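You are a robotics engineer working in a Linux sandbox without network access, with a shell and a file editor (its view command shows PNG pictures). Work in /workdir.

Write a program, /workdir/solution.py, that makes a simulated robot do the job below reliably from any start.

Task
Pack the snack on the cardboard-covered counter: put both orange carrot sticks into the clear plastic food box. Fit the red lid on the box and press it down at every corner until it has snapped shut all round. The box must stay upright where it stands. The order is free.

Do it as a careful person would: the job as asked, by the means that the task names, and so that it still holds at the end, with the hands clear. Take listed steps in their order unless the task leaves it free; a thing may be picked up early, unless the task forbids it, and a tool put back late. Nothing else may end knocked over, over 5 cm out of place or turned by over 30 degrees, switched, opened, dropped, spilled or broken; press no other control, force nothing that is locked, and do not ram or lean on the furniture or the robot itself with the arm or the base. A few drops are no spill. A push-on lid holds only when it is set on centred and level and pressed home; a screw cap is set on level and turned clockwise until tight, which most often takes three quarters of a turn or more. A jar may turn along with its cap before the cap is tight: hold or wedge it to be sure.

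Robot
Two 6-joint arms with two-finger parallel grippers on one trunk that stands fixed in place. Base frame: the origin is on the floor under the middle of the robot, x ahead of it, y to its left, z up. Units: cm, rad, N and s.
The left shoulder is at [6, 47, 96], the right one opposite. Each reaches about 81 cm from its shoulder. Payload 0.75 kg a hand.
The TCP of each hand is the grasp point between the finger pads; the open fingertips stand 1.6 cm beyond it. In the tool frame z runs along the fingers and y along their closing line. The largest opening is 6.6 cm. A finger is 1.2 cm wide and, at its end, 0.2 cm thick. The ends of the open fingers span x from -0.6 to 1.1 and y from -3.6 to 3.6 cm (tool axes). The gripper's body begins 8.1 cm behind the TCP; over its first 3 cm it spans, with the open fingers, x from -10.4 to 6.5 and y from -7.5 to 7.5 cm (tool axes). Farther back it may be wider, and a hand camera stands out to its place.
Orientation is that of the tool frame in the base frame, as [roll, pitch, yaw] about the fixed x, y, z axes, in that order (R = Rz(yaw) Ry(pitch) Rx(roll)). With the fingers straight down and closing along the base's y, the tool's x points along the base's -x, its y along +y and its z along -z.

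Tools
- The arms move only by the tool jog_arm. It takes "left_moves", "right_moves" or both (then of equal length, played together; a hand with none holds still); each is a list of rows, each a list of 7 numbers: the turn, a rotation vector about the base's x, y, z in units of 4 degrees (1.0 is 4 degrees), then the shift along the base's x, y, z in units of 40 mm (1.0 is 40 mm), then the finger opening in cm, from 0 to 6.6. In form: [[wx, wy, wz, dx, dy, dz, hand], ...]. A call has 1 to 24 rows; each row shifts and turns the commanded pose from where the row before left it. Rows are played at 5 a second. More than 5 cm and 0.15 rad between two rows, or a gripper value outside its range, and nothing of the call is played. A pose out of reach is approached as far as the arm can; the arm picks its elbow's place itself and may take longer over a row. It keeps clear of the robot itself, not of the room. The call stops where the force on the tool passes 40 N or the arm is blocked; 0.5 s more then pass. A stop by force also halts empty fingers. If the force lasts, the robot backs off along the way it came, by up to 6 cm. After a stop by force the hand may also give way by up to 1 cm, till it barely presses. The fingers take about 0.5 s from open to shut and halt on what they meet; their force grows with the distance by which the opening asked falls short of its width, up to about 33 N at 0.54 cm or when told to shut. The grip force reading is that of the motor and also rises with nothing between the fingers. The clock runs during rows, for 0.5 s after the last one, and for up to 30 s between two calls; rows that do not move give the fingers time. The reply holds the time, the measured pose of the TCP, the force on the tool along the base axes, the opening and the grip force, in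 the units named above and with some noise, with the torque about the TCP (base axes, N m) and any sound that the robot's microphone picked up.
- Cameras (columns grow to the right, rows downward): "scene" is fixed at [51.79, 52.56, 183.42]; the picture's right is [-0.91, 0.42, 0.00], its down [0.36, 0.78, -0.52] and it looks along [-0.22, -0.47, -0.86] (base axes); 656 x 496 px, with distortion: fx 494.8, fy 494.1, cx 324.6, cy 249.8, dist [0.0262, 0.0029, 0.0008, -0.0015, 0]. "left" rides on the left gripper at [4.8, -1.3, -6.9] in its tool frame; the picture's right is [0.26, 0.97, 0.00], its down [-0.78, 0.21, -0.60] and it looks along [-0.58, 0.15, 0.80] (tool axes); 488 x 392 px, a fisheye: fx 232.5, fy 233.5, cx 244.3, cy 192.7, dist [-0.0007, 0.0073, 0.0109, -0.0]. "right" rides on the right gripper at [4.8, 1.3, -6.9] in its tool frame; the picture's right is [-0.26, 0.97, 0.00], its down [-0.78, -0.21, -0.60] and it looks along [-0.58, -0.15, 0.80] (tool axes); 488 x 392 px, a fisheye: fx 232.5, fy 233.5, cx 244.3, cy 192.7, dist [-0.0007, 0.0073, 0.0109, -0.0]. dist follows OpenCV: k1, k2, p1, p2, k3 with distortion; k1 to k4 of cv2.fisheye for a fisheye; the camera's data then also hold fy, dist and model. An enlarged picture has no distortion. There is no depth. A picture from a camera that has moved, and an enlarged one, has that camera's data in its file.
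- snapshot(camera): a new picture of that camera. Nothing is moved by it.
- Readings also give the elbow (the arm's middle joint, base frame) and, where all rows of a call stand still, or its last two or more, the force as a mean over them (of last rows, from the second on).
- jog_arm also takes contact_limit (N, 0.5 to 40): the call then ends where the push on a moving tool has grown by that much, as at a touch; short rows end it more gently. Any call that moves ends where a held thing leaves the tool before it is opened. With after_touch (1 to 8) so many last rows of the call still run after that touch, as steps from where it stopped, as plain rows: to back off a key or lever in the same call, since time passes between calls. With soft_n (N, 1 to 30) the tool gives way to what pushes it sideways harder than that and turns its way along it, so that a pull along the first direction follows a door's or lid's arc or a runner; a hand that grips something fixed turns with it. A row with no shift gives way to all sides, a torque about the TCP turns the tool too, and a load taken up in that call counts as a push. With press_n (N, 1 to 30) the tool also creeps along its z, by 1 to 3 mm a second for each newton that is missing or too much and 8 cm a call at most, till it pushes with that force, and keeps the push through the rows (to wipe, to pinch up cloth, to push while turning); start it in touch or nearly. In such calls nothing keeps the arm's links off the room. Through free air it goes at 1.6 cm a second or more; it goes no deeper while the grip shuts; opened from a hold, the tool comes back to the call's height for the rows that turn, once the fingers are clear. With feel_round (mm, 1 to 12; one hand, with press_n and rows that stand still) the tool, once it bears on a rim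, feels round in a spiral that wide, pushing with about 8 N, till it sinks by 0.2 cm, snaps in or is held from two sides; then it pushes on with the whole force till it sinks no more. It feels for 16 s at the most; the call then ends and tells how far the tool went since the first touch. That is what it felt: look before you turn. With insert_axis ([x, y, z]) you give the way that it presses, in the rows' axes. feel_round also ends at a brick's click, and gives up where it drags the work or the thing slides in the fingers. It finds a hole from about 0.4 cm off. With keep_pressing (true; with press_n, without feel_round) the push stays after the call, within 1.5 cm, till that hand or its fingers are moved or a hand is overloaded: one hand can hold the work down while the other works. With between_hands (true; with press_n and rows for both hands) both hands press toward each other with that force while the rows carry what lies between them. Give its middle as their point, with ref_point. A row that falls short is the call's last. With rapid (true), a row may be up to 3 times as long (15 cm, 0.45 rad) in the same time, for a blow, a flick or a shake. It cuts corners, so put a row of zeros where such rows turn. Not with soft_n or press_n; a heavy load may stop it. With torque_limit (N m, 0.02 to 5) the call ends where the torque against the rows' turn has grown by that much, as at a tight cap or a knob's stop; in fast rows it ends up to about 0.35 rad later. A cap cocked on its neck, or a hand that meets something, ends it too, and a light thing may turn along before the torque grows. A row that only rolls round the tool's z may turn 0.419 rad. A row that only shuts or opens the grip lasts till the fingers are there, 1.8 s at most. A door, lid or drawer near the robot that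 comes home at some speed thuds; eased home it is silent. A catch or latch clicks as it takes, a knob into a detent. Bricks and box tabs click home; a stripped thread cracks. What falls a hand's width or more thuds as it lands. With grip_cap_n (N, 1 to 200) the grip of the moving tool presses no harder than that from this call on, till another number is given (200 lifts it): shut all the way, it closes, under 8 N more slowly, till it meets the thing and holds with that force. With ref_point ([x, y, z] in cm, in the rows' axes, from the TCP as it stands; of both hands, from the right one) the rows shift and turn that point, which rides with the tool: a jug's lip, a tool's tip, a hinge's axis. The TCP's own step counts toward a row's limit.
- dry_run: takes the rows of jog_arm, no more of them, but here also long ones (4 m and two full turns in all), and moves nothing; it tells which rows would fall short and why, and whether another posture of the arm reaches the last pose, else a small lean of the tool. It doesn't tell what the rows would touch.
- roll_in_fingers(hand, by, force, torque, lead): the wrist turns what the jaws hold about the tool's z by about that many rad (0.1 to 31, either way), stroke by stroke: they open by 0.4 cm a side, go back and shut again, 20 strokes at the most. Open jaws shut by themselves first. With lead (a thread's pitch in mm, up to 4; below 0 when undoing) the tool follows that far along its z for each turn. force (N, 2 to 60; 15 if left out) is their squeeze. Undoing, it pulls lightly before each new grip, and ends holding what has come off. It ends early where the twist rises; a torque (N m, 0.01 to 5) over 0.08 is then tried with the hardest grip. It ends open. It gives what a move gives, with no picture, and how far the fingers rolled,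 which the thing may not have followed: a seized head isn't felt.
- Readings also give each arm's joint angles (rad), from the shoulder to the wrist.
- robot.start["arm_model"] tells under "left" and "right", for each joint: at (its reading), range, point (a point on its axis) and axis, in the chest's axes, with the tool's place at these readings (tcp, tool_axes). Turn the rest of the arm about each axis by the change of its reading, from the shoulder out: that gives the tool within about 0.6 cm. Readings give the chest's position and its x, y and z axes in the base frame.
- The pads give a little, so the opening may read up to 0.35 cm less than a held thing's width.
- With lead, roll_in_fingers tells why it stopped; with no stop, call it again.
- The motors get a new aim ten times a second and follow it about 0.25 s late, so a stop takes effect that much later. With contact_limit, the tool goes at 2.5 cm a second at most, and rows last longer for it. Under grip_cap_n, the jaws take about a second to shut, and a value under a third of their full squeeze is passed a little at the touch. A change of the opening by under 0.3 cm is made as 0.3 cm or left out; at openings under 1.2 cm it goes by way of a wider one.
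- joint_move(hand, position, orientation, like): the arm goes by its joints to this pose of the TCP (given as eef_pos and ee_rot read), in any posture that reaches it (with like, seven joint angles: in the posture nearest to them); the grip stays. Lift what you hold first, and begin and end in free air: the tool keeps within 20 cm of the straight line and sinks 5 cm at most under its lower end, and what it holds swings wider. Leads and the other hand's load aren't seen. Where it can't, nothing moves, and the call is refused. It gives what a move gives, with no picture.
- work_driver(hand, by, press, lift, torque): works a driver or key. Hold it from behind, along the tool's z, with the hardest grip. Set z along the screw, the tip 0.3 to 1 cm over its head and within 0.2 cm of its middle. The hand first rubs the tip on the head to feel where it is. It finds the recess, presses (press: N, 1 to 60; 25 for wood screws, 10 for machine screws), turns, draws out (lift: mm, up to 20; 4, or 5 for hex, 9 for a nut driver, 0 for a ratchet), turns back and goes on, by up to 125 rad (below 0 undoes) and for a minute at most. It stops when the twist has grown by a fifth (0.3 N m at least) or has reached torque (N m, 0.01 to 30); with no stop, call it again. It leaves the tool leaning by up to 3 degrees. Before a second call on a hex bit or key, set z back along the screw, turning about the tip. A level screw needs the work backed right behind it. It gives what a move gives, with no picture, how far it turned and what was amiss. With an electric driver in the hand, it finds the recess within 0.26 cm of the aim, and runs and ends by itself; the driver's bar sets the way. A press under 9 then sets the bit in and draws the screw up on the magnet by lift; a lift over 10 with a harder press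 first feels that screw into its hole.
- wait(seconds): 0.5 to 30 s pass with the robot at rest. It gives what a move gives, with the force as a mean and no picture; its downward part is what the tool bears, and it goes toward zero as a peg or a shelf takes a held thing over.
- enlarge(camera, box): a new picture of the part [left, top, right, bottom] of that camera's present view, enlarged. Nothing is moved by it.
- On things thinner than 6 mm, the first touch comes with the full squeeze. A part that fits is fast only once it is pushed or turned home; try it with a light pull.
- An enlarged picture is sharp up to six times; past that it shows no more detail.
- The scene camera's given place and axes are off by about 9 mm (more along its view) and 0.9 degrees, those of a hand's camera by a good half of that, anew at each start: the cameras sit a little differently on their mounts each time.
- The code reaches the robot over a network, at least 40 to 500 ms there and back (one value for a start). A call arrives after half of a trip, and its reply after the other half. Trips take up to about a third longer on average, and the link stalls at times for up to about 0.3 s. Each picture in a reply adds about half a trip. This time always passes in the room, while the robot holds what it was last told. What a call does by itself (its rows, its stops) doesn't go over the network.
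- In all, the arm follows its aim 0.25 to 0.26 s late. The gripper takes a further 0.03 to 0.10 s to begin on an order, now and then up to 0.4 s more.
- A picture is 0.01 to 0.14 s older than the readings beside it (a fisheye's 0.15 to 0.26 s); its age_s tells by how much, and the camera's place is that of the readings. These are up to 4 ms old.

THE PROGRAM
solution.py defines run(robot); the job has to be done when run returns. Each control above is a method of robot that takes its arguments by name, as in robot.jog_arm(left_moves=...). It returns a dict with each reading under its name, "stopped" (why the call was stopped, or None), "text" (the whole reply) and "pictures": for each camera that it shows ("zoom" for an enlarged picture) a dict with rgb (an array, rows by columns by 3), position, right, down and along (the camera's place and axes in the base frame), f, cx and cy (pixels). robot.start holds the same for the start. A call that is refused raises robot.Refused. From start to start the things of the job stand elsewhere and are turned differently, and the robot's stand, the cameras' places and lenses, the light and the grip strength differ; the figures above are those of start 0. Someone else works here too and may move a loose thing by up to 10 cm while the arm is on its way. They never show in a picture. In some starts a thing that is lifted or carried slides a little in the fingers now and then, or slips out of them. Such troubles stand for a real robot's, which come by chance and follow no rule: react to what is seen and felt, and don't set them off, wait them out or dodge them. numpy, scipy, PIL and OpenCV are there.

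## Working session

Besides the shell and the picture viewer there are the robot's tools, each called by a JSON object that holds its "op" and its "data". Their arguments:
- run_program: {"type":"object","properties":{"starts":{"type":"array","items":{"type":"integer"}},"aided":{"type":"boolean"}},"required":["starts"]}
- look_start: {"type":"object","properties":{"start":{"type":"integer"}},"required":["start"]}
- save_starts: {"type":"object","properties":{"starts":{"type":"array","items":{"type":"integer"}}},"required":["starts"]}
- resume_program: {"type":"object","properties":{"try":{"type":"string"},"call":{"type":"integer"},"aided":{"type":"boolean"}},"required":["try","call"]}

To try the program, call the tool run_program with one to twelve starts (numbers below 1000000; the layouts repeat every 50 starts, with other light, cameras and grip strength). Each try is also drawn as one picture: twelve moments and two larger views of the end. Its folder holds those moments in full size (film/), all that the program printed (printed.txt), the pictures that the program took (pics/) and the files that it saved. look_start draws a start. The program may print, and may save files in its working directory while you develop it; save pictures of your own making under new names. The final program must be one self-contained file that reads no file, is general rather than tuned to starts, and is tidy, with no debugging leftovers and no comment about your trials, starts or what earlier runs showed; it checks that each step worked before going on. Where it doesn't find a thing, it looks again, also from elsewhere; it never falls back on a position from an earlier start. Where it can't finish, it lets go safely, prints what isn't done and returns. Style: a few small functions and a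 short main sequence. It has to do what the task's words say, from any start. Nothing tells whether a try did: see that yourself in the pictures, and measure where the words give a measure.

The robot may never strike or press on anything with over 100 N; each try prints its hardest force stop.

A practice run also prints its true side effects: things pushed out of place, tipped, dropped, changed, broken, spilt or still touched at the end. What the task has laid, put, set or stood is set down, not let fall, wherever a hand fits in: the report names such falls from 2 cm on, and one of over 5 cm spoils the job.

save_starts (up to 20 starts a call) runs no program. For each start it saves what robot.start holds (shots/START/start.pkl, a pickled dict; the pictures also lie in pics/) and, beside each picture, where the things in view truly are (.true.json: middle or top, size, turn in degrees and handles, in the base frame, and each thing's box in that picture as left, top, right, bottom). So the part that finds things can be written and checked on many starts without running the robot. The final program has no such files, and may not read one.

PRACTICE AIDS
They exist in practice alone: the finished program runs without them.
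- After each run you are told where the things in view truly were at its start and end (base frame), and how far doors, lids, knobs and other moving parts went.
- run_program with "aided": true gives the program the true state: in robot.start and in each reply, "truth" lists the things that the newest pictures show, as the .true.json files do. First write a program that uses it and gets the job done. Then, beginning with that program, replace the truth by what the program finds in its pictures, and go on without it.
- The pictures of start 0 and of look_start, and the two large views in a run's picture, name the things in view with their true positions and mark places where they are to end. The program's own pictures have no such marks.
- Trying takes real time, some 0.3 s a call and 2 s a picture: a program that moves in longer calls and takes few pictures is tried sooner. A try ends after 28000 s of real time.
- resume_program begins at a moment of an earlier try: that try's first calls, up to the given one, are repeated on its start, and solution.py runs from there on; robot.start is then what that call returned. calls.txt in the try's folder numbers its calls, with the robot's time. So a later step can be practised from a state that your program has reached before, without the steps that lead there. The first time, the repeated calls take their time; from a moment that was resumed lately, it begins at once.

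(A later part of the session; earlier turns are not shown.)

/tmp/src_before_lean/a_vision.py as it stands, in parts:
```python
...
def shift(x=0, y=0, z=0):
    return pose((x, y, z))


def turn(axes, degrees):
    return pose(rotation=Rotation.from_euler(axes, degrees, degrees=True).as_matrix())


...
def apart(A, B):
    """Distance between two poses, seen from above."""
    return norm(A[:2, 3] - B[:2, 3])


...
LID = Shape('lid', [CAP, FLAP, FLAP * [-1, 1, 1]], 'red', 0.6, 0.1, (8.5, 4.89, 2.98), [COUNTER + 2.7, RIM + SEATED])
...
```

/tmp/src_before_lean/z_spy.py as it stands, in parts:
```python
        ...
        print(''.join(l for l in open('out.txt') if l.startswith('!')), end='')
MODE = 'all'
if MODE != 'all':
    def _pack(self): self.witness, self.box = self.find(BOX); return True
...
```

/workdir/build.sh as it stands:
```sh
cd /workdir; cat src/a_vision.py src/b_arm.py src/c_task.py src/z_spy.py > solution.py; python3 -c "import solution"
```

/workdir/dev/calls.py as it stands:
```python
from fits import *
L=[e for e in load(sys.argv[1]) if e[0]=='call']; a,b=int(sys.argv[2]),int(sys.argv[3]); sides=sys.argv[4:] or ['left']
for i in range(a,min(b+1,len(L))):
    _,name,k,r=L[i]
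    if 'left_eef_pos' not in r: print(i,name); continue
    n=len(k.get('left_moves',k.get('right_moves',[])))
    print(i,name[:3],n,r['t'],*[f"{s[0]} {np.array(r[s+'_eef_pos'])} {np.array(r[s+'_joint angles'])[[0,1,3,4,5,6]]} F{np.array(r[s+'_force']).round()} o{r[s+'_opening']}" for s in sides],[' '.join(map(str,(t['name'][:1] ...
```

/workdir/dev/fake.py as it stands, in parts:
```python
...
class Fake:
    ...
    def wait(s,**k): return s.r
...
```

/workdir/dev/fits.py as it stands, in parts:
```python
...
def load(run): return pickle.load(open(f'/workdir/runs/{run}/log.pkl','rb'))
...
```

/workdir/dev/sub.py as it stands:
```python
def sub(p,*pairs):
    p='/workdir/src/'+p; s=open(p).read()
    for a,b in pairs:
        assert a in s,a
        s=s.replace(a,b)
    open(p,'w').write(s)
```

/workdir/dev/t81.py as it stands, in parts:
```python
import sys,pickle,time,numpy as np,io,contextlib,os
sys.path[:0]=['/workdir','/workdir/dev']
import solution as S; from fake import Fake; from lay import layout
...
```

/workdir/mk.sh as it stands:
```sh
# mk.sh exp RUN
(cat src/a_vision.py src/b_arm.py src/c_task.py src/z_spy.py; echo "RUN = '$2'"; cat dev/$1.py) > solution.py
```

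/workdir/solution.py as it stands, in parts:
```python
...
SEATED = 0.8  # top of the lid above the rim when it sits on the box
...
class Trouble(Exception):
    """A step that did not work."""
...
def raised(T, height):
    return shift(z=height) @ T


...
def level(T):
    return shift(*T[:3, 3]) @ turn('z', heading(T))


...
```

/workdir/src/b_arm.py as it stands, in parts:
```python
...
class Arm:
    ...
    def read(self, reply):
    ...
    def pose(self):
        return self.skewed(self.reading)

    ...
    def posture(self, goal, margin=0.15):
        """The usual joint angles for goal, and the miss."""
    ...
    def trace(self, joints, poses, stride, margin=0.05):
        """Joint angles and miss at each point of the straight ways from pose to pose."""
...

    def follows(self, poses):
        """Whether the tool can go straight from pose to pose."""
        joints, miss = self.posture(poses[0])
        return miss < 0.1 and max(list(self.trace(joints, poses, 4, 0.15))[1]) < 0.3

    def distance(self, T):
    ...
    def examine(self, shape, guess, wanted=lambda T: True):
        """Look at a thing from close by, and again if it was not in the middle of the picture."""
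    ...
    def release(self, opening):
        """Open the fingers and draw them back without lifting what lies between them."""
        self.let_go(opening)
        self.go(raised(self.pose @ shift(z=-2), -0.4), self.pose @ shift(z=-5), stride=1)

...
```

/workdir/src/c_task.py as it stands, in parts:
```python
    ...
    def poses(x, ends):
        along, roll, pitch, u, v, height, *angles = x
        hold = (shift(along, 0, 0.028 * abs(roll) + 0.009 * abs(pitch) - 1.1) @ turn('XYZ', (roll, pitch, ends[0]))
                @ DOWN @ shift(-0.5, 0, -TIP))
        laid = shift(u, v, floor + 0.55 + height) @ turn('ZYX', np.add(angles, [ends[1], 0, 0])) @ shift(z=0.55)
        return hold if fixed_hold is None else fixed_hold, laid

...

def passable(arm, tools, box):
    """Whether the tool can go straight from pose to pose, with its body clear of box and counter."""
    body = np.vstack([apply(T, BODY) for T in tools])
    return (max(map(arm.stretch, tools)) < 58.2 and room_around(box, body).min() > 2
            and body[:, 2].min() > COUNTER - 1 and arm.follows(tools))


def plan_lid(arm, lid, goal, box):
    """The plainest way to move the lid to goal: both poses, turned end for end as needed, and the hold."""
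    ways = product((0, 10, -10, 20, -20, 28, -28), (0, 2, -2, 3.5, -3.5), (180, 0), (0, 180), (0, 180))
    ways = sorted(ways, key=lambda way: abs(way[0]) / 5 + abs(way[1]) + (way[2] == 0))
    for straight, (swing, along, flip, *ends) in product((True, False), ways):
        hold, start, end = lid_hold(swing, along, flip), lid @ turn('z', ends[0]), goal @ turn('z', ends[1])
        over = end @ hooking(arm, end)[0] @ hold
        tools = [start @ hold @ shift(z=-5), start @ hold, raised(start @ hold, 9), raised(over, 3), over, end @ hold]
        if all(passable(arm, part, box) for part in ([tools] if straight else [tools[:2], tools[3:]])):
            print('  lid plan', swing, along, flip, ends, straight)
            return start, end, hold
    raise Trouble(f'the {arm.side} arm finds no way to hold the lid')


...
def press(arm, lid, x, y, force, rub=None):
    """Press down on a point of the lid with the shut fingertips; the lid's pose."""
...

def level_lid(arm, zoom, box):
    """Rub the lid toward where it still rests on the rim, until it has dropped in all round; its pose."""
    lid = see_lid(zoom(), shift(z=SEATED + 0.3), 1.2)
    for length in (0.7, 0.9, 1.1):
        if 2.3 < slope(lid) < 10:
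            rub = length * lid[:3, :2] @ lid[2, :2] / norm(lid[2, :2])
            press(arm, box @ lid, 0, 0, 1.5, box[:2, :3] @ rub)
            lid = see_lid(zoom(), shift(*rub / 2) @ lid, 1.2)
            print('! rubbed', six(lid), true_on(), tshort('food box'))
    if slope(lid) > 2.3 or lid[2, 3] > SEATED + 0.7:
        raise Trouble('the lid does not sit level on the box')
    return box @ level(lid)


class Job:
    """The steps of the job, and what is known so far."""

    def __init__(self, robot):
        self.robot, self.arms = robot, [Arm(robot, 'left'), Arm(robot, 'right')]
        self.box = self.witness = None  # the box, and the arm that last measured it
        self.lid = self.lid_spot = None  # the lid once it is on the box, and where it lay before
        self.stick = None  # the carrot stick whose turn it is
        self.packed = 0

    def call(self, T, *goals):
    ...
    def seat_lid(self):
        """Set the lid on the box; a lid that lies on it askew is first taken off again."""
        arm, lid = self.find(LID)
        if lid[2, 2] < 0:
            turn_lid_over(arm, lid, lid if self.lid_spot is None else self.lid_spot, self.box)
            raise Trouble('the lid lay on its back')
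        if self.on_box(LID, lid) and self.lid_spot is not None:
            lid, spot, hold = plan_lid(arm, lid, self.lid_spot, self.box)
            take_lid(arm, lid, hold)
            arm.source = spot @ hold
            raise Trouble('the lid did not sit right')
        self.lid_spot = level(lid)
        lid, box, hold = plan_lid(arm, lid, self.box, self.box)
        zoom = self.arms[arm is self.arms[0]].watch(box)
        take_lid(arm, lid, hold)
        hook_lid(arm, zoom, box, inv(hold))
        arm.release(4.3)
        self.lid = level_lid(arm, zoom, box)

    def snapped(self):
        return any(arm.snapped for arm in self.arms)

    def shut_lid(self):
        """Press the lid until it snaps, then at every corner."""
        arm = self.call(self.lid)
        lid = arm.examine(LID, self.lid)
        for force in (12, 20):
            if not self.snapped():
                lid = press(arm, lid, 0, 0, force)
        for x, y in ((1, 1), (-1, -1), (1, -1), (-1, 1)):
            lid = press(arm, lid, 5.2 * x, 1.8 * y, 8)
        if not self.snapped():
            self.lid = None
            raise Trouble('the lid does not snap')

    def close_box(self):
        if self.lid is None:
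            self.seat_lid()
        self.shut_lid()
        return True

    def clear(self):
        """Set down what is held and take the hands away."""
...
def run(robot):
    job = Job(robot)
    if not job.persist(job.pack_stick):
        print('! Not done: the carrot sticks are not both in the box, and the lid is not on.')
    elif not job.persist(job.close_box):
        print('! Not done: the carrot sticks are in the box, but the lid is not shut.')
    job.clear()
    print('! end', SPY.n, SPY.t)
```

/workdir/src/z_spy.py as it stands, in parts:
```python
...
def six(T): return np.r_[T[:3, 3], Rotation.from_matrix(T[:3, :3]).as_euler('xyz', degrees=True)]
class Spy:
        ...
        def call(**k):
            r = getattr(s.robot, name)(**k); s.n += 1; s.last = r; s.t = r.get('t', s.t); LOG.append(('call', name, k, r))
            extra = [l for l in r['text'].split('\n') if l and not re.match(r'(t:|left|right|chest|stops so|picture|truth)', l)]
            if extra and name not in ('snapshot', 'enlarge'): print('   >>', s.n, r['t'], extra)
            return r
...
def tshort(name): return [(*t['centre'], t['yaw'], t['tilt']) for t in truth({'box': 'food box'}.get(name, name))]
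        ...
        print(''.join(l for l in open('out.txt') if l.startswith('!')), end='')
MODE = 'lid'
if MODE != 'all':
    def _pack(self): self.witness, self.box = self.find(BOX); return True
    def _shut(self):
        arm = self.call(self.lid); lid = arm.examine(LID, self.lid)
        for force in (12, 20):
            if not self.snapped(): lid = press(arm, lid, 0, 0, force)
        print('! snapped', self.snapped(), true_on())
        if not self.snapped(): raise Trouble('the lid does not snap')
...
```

```bash
cd /workdir; python3 - <<'E'
import sys; sys.path.insert(0,'/workdir/dev')
from sub import sub
sub('b_arm.py',('''    def follows(self, poses):
        """Whether the tool can go straight from pose to pose."""
        joints, miss = self.posture(poses[0])
        return miss < 0.1 and max(list(self.trace(joints, poses, 4, 0.15))[1]) < 0.3
''','''    def follows(self, poses, spare):
        """Whether the tool can go straight from pose to pose, with that much of the wrist's roll to spare."""
        joints, miss = self.posture(poses[0])
        if miss > 0.1:
            return False
        path, misses = self.trace(joints, poses, 4, 0.15)
        return max(misses) < 0.3 and np.abs(path)[:, 5].max() < self.limits[5, 1] - spare
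'''))
sub('c_task.py',('def passable(arm, tools, box):','def passable(arm, tools, box, spare=0.1):'),
('arm.follows(tools))','arm.follows(tools, spare))'),
('''    for straight, (swing, along, flip, *ends) in product((True, False), ways):''','''    for (straight, spare), (swing, along, flip, *ends) in product([(True, 0.4), (False, 0.4), (False, 0.1)], ways):'''),
('passable(arm, part, box) for part in','passable(arm, part, box, spare) for part in'),
("flip, ends, straight)","flip, ends, straight, spare)"),
('''        self.lid = self.lid_spot = None''','''        self.stand = None  # where the box stood before the lid touched it
        self.lid = self.lid_spot = None'''),
('''        arm.release(4.3)
''','''        self.stand = box if self.stand is None else self.stand
        arm.release(4.3)
'''),
('''        """Press the lid until it snaps, then at every corner."""''','''        """Press the lid until it snaps, slide the box back if it has crept, and press at every corner."""'''),
('''        for x, y in ((1, 1), (-1, -1), (1, -1), (-1, 1)):''','''        if self.snapped() and apart(lid, self.stand) > 2.5:
            lid = slide_back(arm, lid, self.stand)
        for x, y in ((1, 1), (-1, -1), (1, -1), (-1, 1)):'''),
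('''class Job:''','''def slide_back(arm, lid, stand):
    """Draw the shut box toward where it stood, pressing behind its middle so that it does not tip; the lid's pose."""
    way = (stand - lid)[:2, 3] / apart(lid, stand)
    length = min(apart(lid, stand), 4)
    lid = press(arm, lid, *-2 * way @ lid[:2, :2], 3, length * way)
    return arm.examine(LID, shift(*length * way) @ lid)


class Job:'''))
E
sh build.sh; cat > dev/exp_back.py <<'E'
def resume(robot):
    first = pickle.load(open('/workdir/runs/%s/log.pkl' % RUN, 'rb'))[0][3]
    robot.start = first
    job = Job(robot)
    r = robot.wait(seconds=0.5)
    for a in job.arms: a.read(r)
    return job
def _run(robot):
    job = resume(robot)
    job.clear()
    lid = shift(37.9, 6.5, 98.4) @ turn('z', 94)
    arm = job.arms[1]
    lid = arm.examine(LID, lid)
    for d in ((3.7, 0), (0, -3.7), (-3.5, 0), (2.5, 2.5)):
        goal = shift(*d) @ lid
        print('! before', six(lid), tshort('food box'), SPY.n)
        lid = slide_back(arm, lid, goal)
        print('! after', six(lid), six(goal), tshort('food box'), SPY.n)
    job.clear()
E
sh mk.sh exp_back 047_start117
```

```text
(no output)
```

{"op": "resume_program", "data": {"try": "047_start117", "call": 212, "aided": true}}

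```text
start 117: the program ran to its end; ended at 487 s after 74 calls; force stops 0; side effects: none; picture: runs/048_start117/film.png
truly, at the start (base frame, cm): carrot stick middle [42.3, 24.1, 92.0], turned -54.0 degrees; food box middle [41.6, 6.5, 94.5], turned 96.0 degrees; carrot stick middle [30.2, 16.5, 92.0], turned -93.0 degrees; countertop sample middle [38.0, -58.5, 94.5], turned -90.0 degrees; countertop sample middle [38.0, -58.6, 92.5], turned -92.0 degrees; battery pack middle [51.9, 11.0, 94.1], turned -90.0 degrees; outer right hinge screw middle [54.7, 23.6, 94.6], slid to 0.0 (shut 0.0, open 1.2); countertop sample middle [38.1, -71.1, 94.5], turned -90.0 degrees; countertop sample middle [38.1, -71.2, 92.5], turned -87.0 degrees; right door hinge middle [56.8, 26.0, 93.8], slid to -0.0 (shut 0.0, open 0.8); lid middle [31.0, -17.0, 93.3], turned -90.0 degrees; quartz offcut middle [62.0, -49.0, 92.5], turned -87.0 degrees; cordless driver trigger middle [63.1, 8.2, 94.1], slid to -0.0 (shut 0.0, open 0.8); cordless driver middle [62.2, 9.3, 94.1], turned -90.0 degrees; countertop sample middle [38.1, -83.3, 94.5], turned -92.0 degrees; countertop sample middle [38.0, -83.2, 92.5], turned -90.0 degrees
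truly, at the end (base frame, cm): carrot stick middle [42.3, 24.1, 92.0], turned -54.0 degrees; food box middle [40.4, 9.5, 94.5], turned 94.0 degrees; carrot stick middle [30.2, 16.5, 92.0], turned -93.0 degrees; countertop sample middle [38.0, -58.5, 94.5], turned -90.0 degrees; countertop sample middle [38.0, -58.6, 92.5], turned -92.0 degrees; countertop sample middle [38.1, -71.1, 94.5], turned -90.0 degrees; countertop sample middle [38.1, -71.2, 92.5], turned -87.0 degrees
truly, parts that move: outer right hinge screw slides from 0 (shut) to 12 (open) mm: 0 at the start, 0 to 0 on the way, 0 at the end; right door hinge slides from 0 (shut) to 8 (open) mm: -0 at the start, -0 to -0 on the way, -0 at the end; cordless driver trigger slides from 0 (shut) to 8 (open) mm: -0 at the start, -0 to -0 on the way, -0 at the end; driver bit turns from 0 (shut) to 360 (open) degrees: -0 at the start, -0 to -0 on the way, -0 at the end; left door hinge slides from 0 (shut) to 8 (open) mm: -0 at the start, -0 to -0 on the way, -0 at the end; distance meter measure button slides from 0 (shut) to 3 (open) mm: -0 at the start, -0 to -0 on the way, -0 at the end
! before [37.5   6.32 97.85  1.56  0.12 95.57] [(37.9, 6.5, 94.5, 94.0, 0)] 4
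! after [41.19  6.69 97.89  1.94  0.1  95.65] [41.2   6.32 97.85  1.56  0.12 95.57] [(41.6, 6.9, 94.5, 94.0, 0)] 22
! before [41.19  6.69 97.89  1.94  0.1  95.65] [(41.6, 6.9, 94.5, 94.0, 0)] 22
! after [41.05  6.72 97.98  1.9  -0.   95.76] [41.19  2.99 97.89  1.94  0.1  95.65] [(41.6, 6.9, 94.5, 94.0, 0)] 39
! before [41.05  6.72 97.98  1.9  -0.   95.76] [(41.6, 6.9, 94.5, 94.0, 0)] 39
! after [37.86  6.52 97.89  1.54  0.13 95.58] [37.55  6.72 97.98  1.9  -0.   95.76] [(38.3, 6.7, 94.5, 94.0, 0)] 56
! before [37.86  6.52 97.89  1.54  0.13 95.58] [(38.3, 6.7, 94.5, 94.0, 0)] 56
! after [40.04  9.26 97.89  1.82  0.05 95.7 ] [40.36  9.02 97.89  1.54  0.13 95.58] [(40.4, 9.5, 94.5, 94.0, 0)] 73
```

```bash
cd /workdir; grep "pressed\|close\|>>" runs/048_start117/out.txt | sed 's/  */ /g' | cut -c1-200; python3 dev/calls.py 048_start117 11 19 right | cut -c1-200; python3 dev/calls.py 048_start117 28 36 right | cut -c1-200;  python3 dev/calls.py 048_start117 46 53 right | cut -c1-200
```

```text
 close lid [38. 6.09 98.02 1.24 -0.25 95.42] 0.83 [(37.9, 6.5, 97.4, -86.0, 0)]
 pressed 0.19418628213671804 1.9898255346955072 [ 1.05 -1.18 -0.25 -179.36 31.08 146.16] [-15.4, -16.4, 8.6] [(40.9, 7.6, 97.4, -86.0, 0)] [(40.9, 7.6, 94.5, 94.0, 0)]
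 close lid [41.9 6.45 98.06 0.94 0.4 94.41] 0.78 [(41.6, 6.9, 97.4, -86.0, 0)]
 pressed 1.990276336027777 -0.1967180530185334 [ -1.69 0.04 -0.42 -177.44 46.49 143.86] [9.2, 14.5, 8.7] [(41.6, 6.9, 97.4, -86.0, 0)] [(41.6, 6.9, 94.5, 94.0, 0)]
 close lid [41.83 6.41 98.16 1.24 0.45 94.47] 0.82 [(41.6, 6.9, 97.4, -86.0, 0)]
 pressed -0.20074336680053118 -1.9888110226481828 [ -0.14 0.74 -0.55 -177.56 44.23 140.4 ] [12.6, 14.3, 8.6] [(38.8, 6.7, 97.4, -86.0, 0)] [(38.8, 6.7, 94.5, 94.0, 0)]
 close lid [38.36 6.3 98.05 1.27 -0.1 95.2 ] 0.84 [(38.3, 6.7, 97.4, -86.0, 0)]
 pressed -1.270072649473617 1.544329201863248 [ 1.6 -0.91 -0.31 -178.94 30.68 144.83] [-14.2, -20.1, 9.4] [(40.4, 9.6, 97.4, -86.0, 0)] [(40.4, 9.6, 94.5, 94.0, 0)]
11 jog 2 367.3 r [ 36.01   6.15 101.09] [ 1.06  0.56  1.   -0.    1.06 -0.01] F[ -9. -19.  -7.] o0.0 ['f 37.9 6.5 94.5 94 0', 'l 37.9 6.5 97.4 -86 0'] 
12 jog 2 368.5 r [ 36.05   6.16 100.82] [ 1.06  0.57  1.   -0.    1.06 -0.  ] F[ -8. -15.  -4.] o0.0 ['f 37.9 6.5 94.5 94 0', 'l 37.9 6.5 97.4 -86 0'] 
13 jog 2 369.6 r [ 36.05   6.18 100.5 ] [ 1.06  0.58  0.99  0.    1.06 -0.  ] F[-11. -16.  -5.] o0.0 ['f 37.9 6.5 94.5 94 0', 'l 37.9 6.5 97.4 -86 0'] 
14 jog 10 372.3 r [36.16  6.39 99.61] [ 1.06  0.58  1.02  0.    1.02 -0.  ] F[-2. -2.  4.] o0.0 ['f 37.9 6.7 94.5 94 0', 'l 37.9 6.7 97.4 -86 0'] 
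15 jog 10 375.1 r [36.23  6.45 99.56] [ 1.06  0.57  1.04  0.    0.99 -0.01] F[ 7. 13. 17.] o0.0 ['f 38.0 6.8 94.5 94 0', 'l 38.0 6.8 97.4 -86 0'] 
16 jog 24 380.6 r [38.71  7.31 99.62] [ 1.02  0.67  0.87  0.04  1.07 -0.06] F[-15. -17.   9.] o0.0 ['f 40.5 7.6 94.5 94 0', 'l 40.5 7.6 97.4 -86 0'] 
17 jog 2 381.8 r [39.12  7.3  99.61] [ 1.01  0.68  0.85  0.04  1.08 -0.07] F[-15. -16.   9.] o0.0 ['f 40.9 7.6 94.5 94 0', 'l 40.9 7.6 97.4 -86 0'] 
18 jog 5 383.5 r [ 40.08   6.36 101.35] [ 0.99  0.73  0.69  0.03  1.24 -0.07] F[ 7. 10. -2.] o0.0 ['f 41.6 6.9 94.5 94 0', 'l 41.6 6.9 97.4 -86 0'] 
19 jog 2 384.7 r [ 40.03   6.36 103.32] [ 0.99  0.73  0.63  0.03  1.28 -0.06] F[-2. -3. -8.] o0.0 ['f 41.6 6.9 94.5 94 0', 'l 41.6 6.9 97.4 -86 0'] 
28 jog 2 397.7 r [ 41.71   8.3  100.76] [ 1.01  0.62  1.   -0.04  0.78  0.03] F[-13. -21.  -5.] o0.0 ['f 41.6 6.9 94.5 94 0', 'l 41.6 6.9 97.4 -86 0'] 
29 jog 2 398.9 r [ 41.79   8.3  100.63] [ 1.    0.62  1.01 -0.03  0.76  0.03] F[15. 24.  4.] o0.0 ['f 41.6 6.9 94.5 94 0', 'l 41.6 6.9 97.4 -86 0'] 
30 jog 2 400.0 r [ 41.84   8.19 100.52] [ 1.    0.62  1.02 -0.04  0.75  0.03] F[15. 21.  2.] o0.0 ['f 41.6 6.9 94.5 94 0', 'l 41.6 6.9 97.4 -86 0'] 
31 jog 10 402.7 r [41.8   8.05 99.46] [ 1.    0.6   1.1  -0.05  0.66  0.04] F[11. 17.  9.] o0.0 ['f 41.6 6.9 94.5 94 0', 'l 41.6 6.9 97.4 -86 0'] 
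32 jog 10 405.5 r [41.79  8.08 99.46] [ 1.    0.59  1.11 -0.05  0.65  0.04] F[ 9. 13.  7.] o0.0 ['f 41.6 6.9 94.5 94 0', 'l 41.6 6.9 97.4 -86 0'] 
33 jog 24 411.1 r [41.7   4.75 99.47] [ 0.97  0.48  1.3  -0.01  0.56 -0.02] F[ 9. 15.  9.] o0.0 ['f 41.6 6.9 94.5 94 0', 'l 41.6 6.9 97.4 -86 0'] 
34 jog 2 412.2 r [41.72  4.43 99.46] [ 0.96  0.48  1.31 -0.    0.56 -0.03] F[ 9. 14.  9.] o0.0 ['f 41.6 6.9 94.5 94 0', 'l 41.6 6.9 97.4 -86 0'] 
35 jog 5 413.9 r [ 41.7    4.19 102.02] [ 0.96  0.47  1.21 -0.01  0.71 -0.01] F[-0. -0. -8.] o0.0 ['f 41.6 6.9 94.5 94 0', 'l 41.6 6.9 97.4 -86 0'] 
36 jog 2 415.0 r [ 41.73   4.24 102.89] [ 0.96  0.47  1.18 -0.01  0.74 -0.01] F[ 1.  0. -8.] o0.0 ['f 41.6 6.9 94.5 94 0', 'l 41.6 6.9 97.4 -86 0'] 
46 jog 2 430.1 r [ 43.72   6.05 100.49] [ 0.96  0.62  1.   -0.03  0.83  0.03] F[-13. -19.  -5.] o0.0 ['f 41.6 6.9 94.5 94 0', 'l 41.6 6.9 97.4 -86 0'] 
47 jog 2 431.2 r [ 43.69   6.1  100.6 ] [ 0.96  0.62  0.99 -0.03  0.83  0.03] F[-14. -20.  -6.] o0.0 ['f 41.6 6.9 94.5 94 0', 'l 41.6 6.9 97.4 -86 0'] 
48 jog 10 433.9 r [43.79  6.39 99.52] [ 0.96  0.62  1.03 -0.03  0.77  0.03] F[3. 4. 7.] o0.0 ['f 41.7 7.0 94.5 94 0', 'l 41.7 7.0 97.4 -86 0'] 
49 jog 10 436.7 r [43.84  6.43 99.49] [ 0.96  0.62  1.03 -0.03  0.76  0.03] F[ 8. 13. 14.] o0.0 ['f 41.7 7.1 94.5 94 0', 'l 41.7 7.1 97.4 -86 0'] 
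50 jog 24 442.2 r [40.92  5.95 99.49] [ 1.01  0.53  1.21 -0.11  0.66  0.13] F[14. 16.  8.] o0.0 ['f 38.8 6.7 94.5 94 0', 'l 38.8 6.7 97.4 -86 0'] 
51 jog 1 443.3 r [40.86  5.95 99.46] [ 1.01  0.53  1.21 -0.12  0.66  0.14] F[13. 14.  9.] o0.0 ['f 38.8 6.7 94.5 94 0', 'l 38.8 6.7 97.4 -86 0'] 
52 jog 5 445.1 r [ 40.05   6.16 102.46] [ 1.02  0.52  1.09 -0.09  0.82  0.11] F[-2. -2. -8.] o0.0 ['f 38.3 6.7 94.5 94 0', 'l 38.3 6.7 97.4 -86 0'] 
53 jog 2 446.2 r [ 40.09   6.19 103.17] [ 1.02  0.52  1.07 -0.09  0.84  0.11] F[-2. -2. -7.] o0.0 ['f 38.3 6.7 94.5 94 0', 'l 38.3 6.7 97.4 -86 0'] 
```

```bash
cd /workdir; python3 - <<'E'
import sys; sys.path.insert(0,'/workdir/dev')
from sub import sub
sub('c_task.py',('lid[:2, :2], 3, length * way)','lid[:2, :2], 6, length * way)'))
E
sed -i 's/for d in .*/for d in ((0, -3.7), (3.7, 0), (0, 3.7), (-3.5, -1)):/' dev/exp_back.py; sh mk.sh exp_back 047_start117
```

```text
(no output)
```

{"op": "resume_program", "data": {"try": "047_start117", "call": 212, "aided": true}}

```text
start 117: the program ran to its end; ended at 479 s after 69 calls; force stops 0; side effects: none; picture: runs/049_start117/film.png
truly, at the start (base frame, cm): carrot stick middle [42.3, 24.1, 92.0], turned -54.0 degrees; food box middle [41.6, 6.5, 94.5], turned 96.0 degrees; carrot stick middle [30.2, 16.5, 92.0], turned -93.0 degrees; countertop sample middle [38.0, -58.5, 94.5], turned -90.0 degrees; countertop sample middle [38.0, -58.6, 92.5], turned -92.0 degrees; battery pack middle [51.9, 11.0, 94.1], turned -90.0 degrees; outer right hinge screw middle [54.7, 23.6, 94.6], slid to 0.0 (shut 0.0, open 1.2); countertop sample middle [38.1, -71.1, 94.5], turned -90.0 degrees; countertop sample middle [38.1, -71.2, 92.5], turned -87.0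 degrees; right door hinge middle [56.8, 26.0, 93.8], slid to -0.0 (shut 0.0, open 0.8); lid middle [31.0, -17.0, 93.3], turned -90.0 degrees; quartz offcut middle [62.0, -49.0, 92.5], turned -87.0 degrees; cordless driver trigger middle [63.1, 8.2, 94.1], slid to -0.0 (shut 0.0, open 0.8); cordless driver middle [62.2, 9.3, 94.1], turned -90.0 degrees; countertop sample middle [38.1, -83.3, 94.5], turned -92.0 degrees; countertop sample middle [38.0, -83.2, 92.5], turned -90.0 degrees
truly, at the end (base frame, cm): carrot stick middle [42.3, 24.1, 92.0], turned -54.0 degrees; food box middle [38.1, 5.3, 94.5], turned 93.0 degrees; carrot stick middle [30.2, 16.5, 92.0], turned -93.0 degrees; countertop sample middle [38.0, -58.5, 94.5], turned -90.0 degrees; countertop sample middle [38.0, -58.6, 92.5], turned -92.0 degrees; countertop sample middle [38.1, -71.1, 94.5], turned -90.0 degrees; countertop sample middle [38.1, -71.2, 92.5], turned -87.0 degrees
truly, parts that move: outer right hinge screw slides from 0 (shut) to 12 (open) mm: 0 at the start, 0 to 0 on the way, 0 at the end; right door hinge slides from 0 (shut) to 8 (open) mm: -0 at the start, -0 to -0 on the way, -0 at the end; cordless driver trigger slides from 0 (shut) to 8 (open) mm: -0 at the start, -0 to -0 on the way, -0 at the end; inner right hinge screw slides from 0 (shut) to 12 (open) mm: 0 at the start, 0 to 0 on the way, 0 at the end; driver bit turns from 0 (shut) to 360 (open) degrees: -0 at the start, -0 to -0 on the way, -0 at the end; left door hinge slides from 0 (shut) to 8 (open) mm: -0 at the start, -0 to -0 on the way, -0 at the end
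! before [37.5   6.34 97.84  1.5   0.05 95.59] [(37.9, 6.5, 94.5, 94.0, 0)] 4
! after [37.17  2.61 97.98  1.66  0.23 95.59] [37.5   2.64 97.84  1.5   0.05 95.59] [(37.6, 2.8, 94.5, 94.0, 0)] 21
! before [37.17  2.61 97.98  1.66  0.23 95.59] [(37.6, 2.8, 94.5, 94.0, 0)] 21
! after [40.7   2.77 97.92  1.5   0.08 95.5 ] [40.87  2.61 97.98  1.66  0.23 95.59] [(41.1, 2.9, 94.5, 94.0, 0)] 37
! before [40.7   2.77 97.92  1.5   0.08 95.5 ] [(41.1, 2.9, 94.5, 94.0, 0)] 37
! after [41.01  6.32 97.9   1.74 -0.06 95.01] [40.7   6.47 97.92  1.5   0.08 95.5 ] [(41.4, 6.5, 94.5, 93.0, 0)] 53
! before [41.01  6.32 97.9   1.74 -0.06 95.01] [(41.4, 6.5, 94.5, 93.0, 0)] 53
! after [37.66  5.13 97.89  1.33  0.05 95.04] [37.51  5.32 97.9   1.74 -0.06 95.01] [(38.1, 5.3, 94.5, 93.0, 0)] 68
```

```bash
cd /workdir; python3 - <<'E'
import sys; sys.path.insert(0,'/workdir/dev')
from sub import sub
sub('c_task.py',
('''until it has dropped in all round; its pose."""''','''until it has dropped in all round."""'''),
('''        raise Trouble('the lid does not sit level on the box')
    return box @ level(lid)
''','''        raise Trouble('the lid does not sit level on the box')
'''),
('''        self.lid = self.lid_spot = None  # the lid once it is on the box, and where it lay before
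''','''        self.lid_spot = None  # where the lid last lay on the counter
'''),
('''        self.packed = 0
''','''        self.packed, self.seated = 0, False
'''),
('''        self.lid = level_lid(arm, zoom, box)
''','''        level_lid(arm, zoom, box)
        self.seated = True
'''),
('''        arm = self.call(self.lid)
        lid = arm.examine(LID, self.lid)
''','''        arm = self.call(self.box)
        lid = arm.examine(LID, raised(self.box, SEATED))
'''),
('''        if self.snapped() and apart(lid, self.stand) > 2.5:''','''        if self.snapped() and self.stand is not None and apart(lid, self.stand) > 2.5:'''),
('''            self.lid = None
''','''            self.seated = False
'''),
('''        if self.lid is None:
''','''        if not (self.seated or self.snapped()):
'''),
('''        print('! Not done: the carrot sticks are in the box, but the lid is not shut.')''',
'''        print('! Not done: the lid is not', 'pressed at every corner.' if job.snapped() else 'shut on the box.')'''))
sub('z_spy.py',("MODE = 'lid'\n","MODE = 'all'\n"),("arm = self.call(self.lid); lid = arm.examine(LID, self.lid)","arm = self.call(self.box); lid = arm.examine(LID, raised(self.box, SEATED))"))
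E
sh build.sh; grep -n "self.lid\b" solution.py; python3 dev/fake.py 0 2>&1 | tail -5
```

```text
! sticks seen 0.00 0 6.700000000000003
! sticks seen 1.00 1 44.10000000000005
! sticks seen 2.00 2 74.90000000000035
! end 126 116.30000000000074
 2.4750819206237793
```

```bash
cd /workdir; python3 - <<'E'
import sys; sys.path.insert(0,'/workdir/dev')
from sub import sub
sub('c_task.py',
('''        self.stand = box if self.stand is None else self.stand
''','''        self.stand = box if self.stand is None else self.stand
        for listener in self.arms:
            listener.snapped = False
'''),
('''    def snapped(self):
        return any(''','''    def snapped(self):
        """Whether a snap has been heard since the lid was set on."""
        return self.stand is not None and any('''),
('''self.snapped() and self.stand is not None and apart''','''self.snapped() and apart'''))
E
sh build.sh; python3 dev/fake.py 0 2>&1 | tail -3
```

```text
! sticks seen 2.00 2 74.90000000000035
! end 184 178.09999999999897
 4.90127158164978
```

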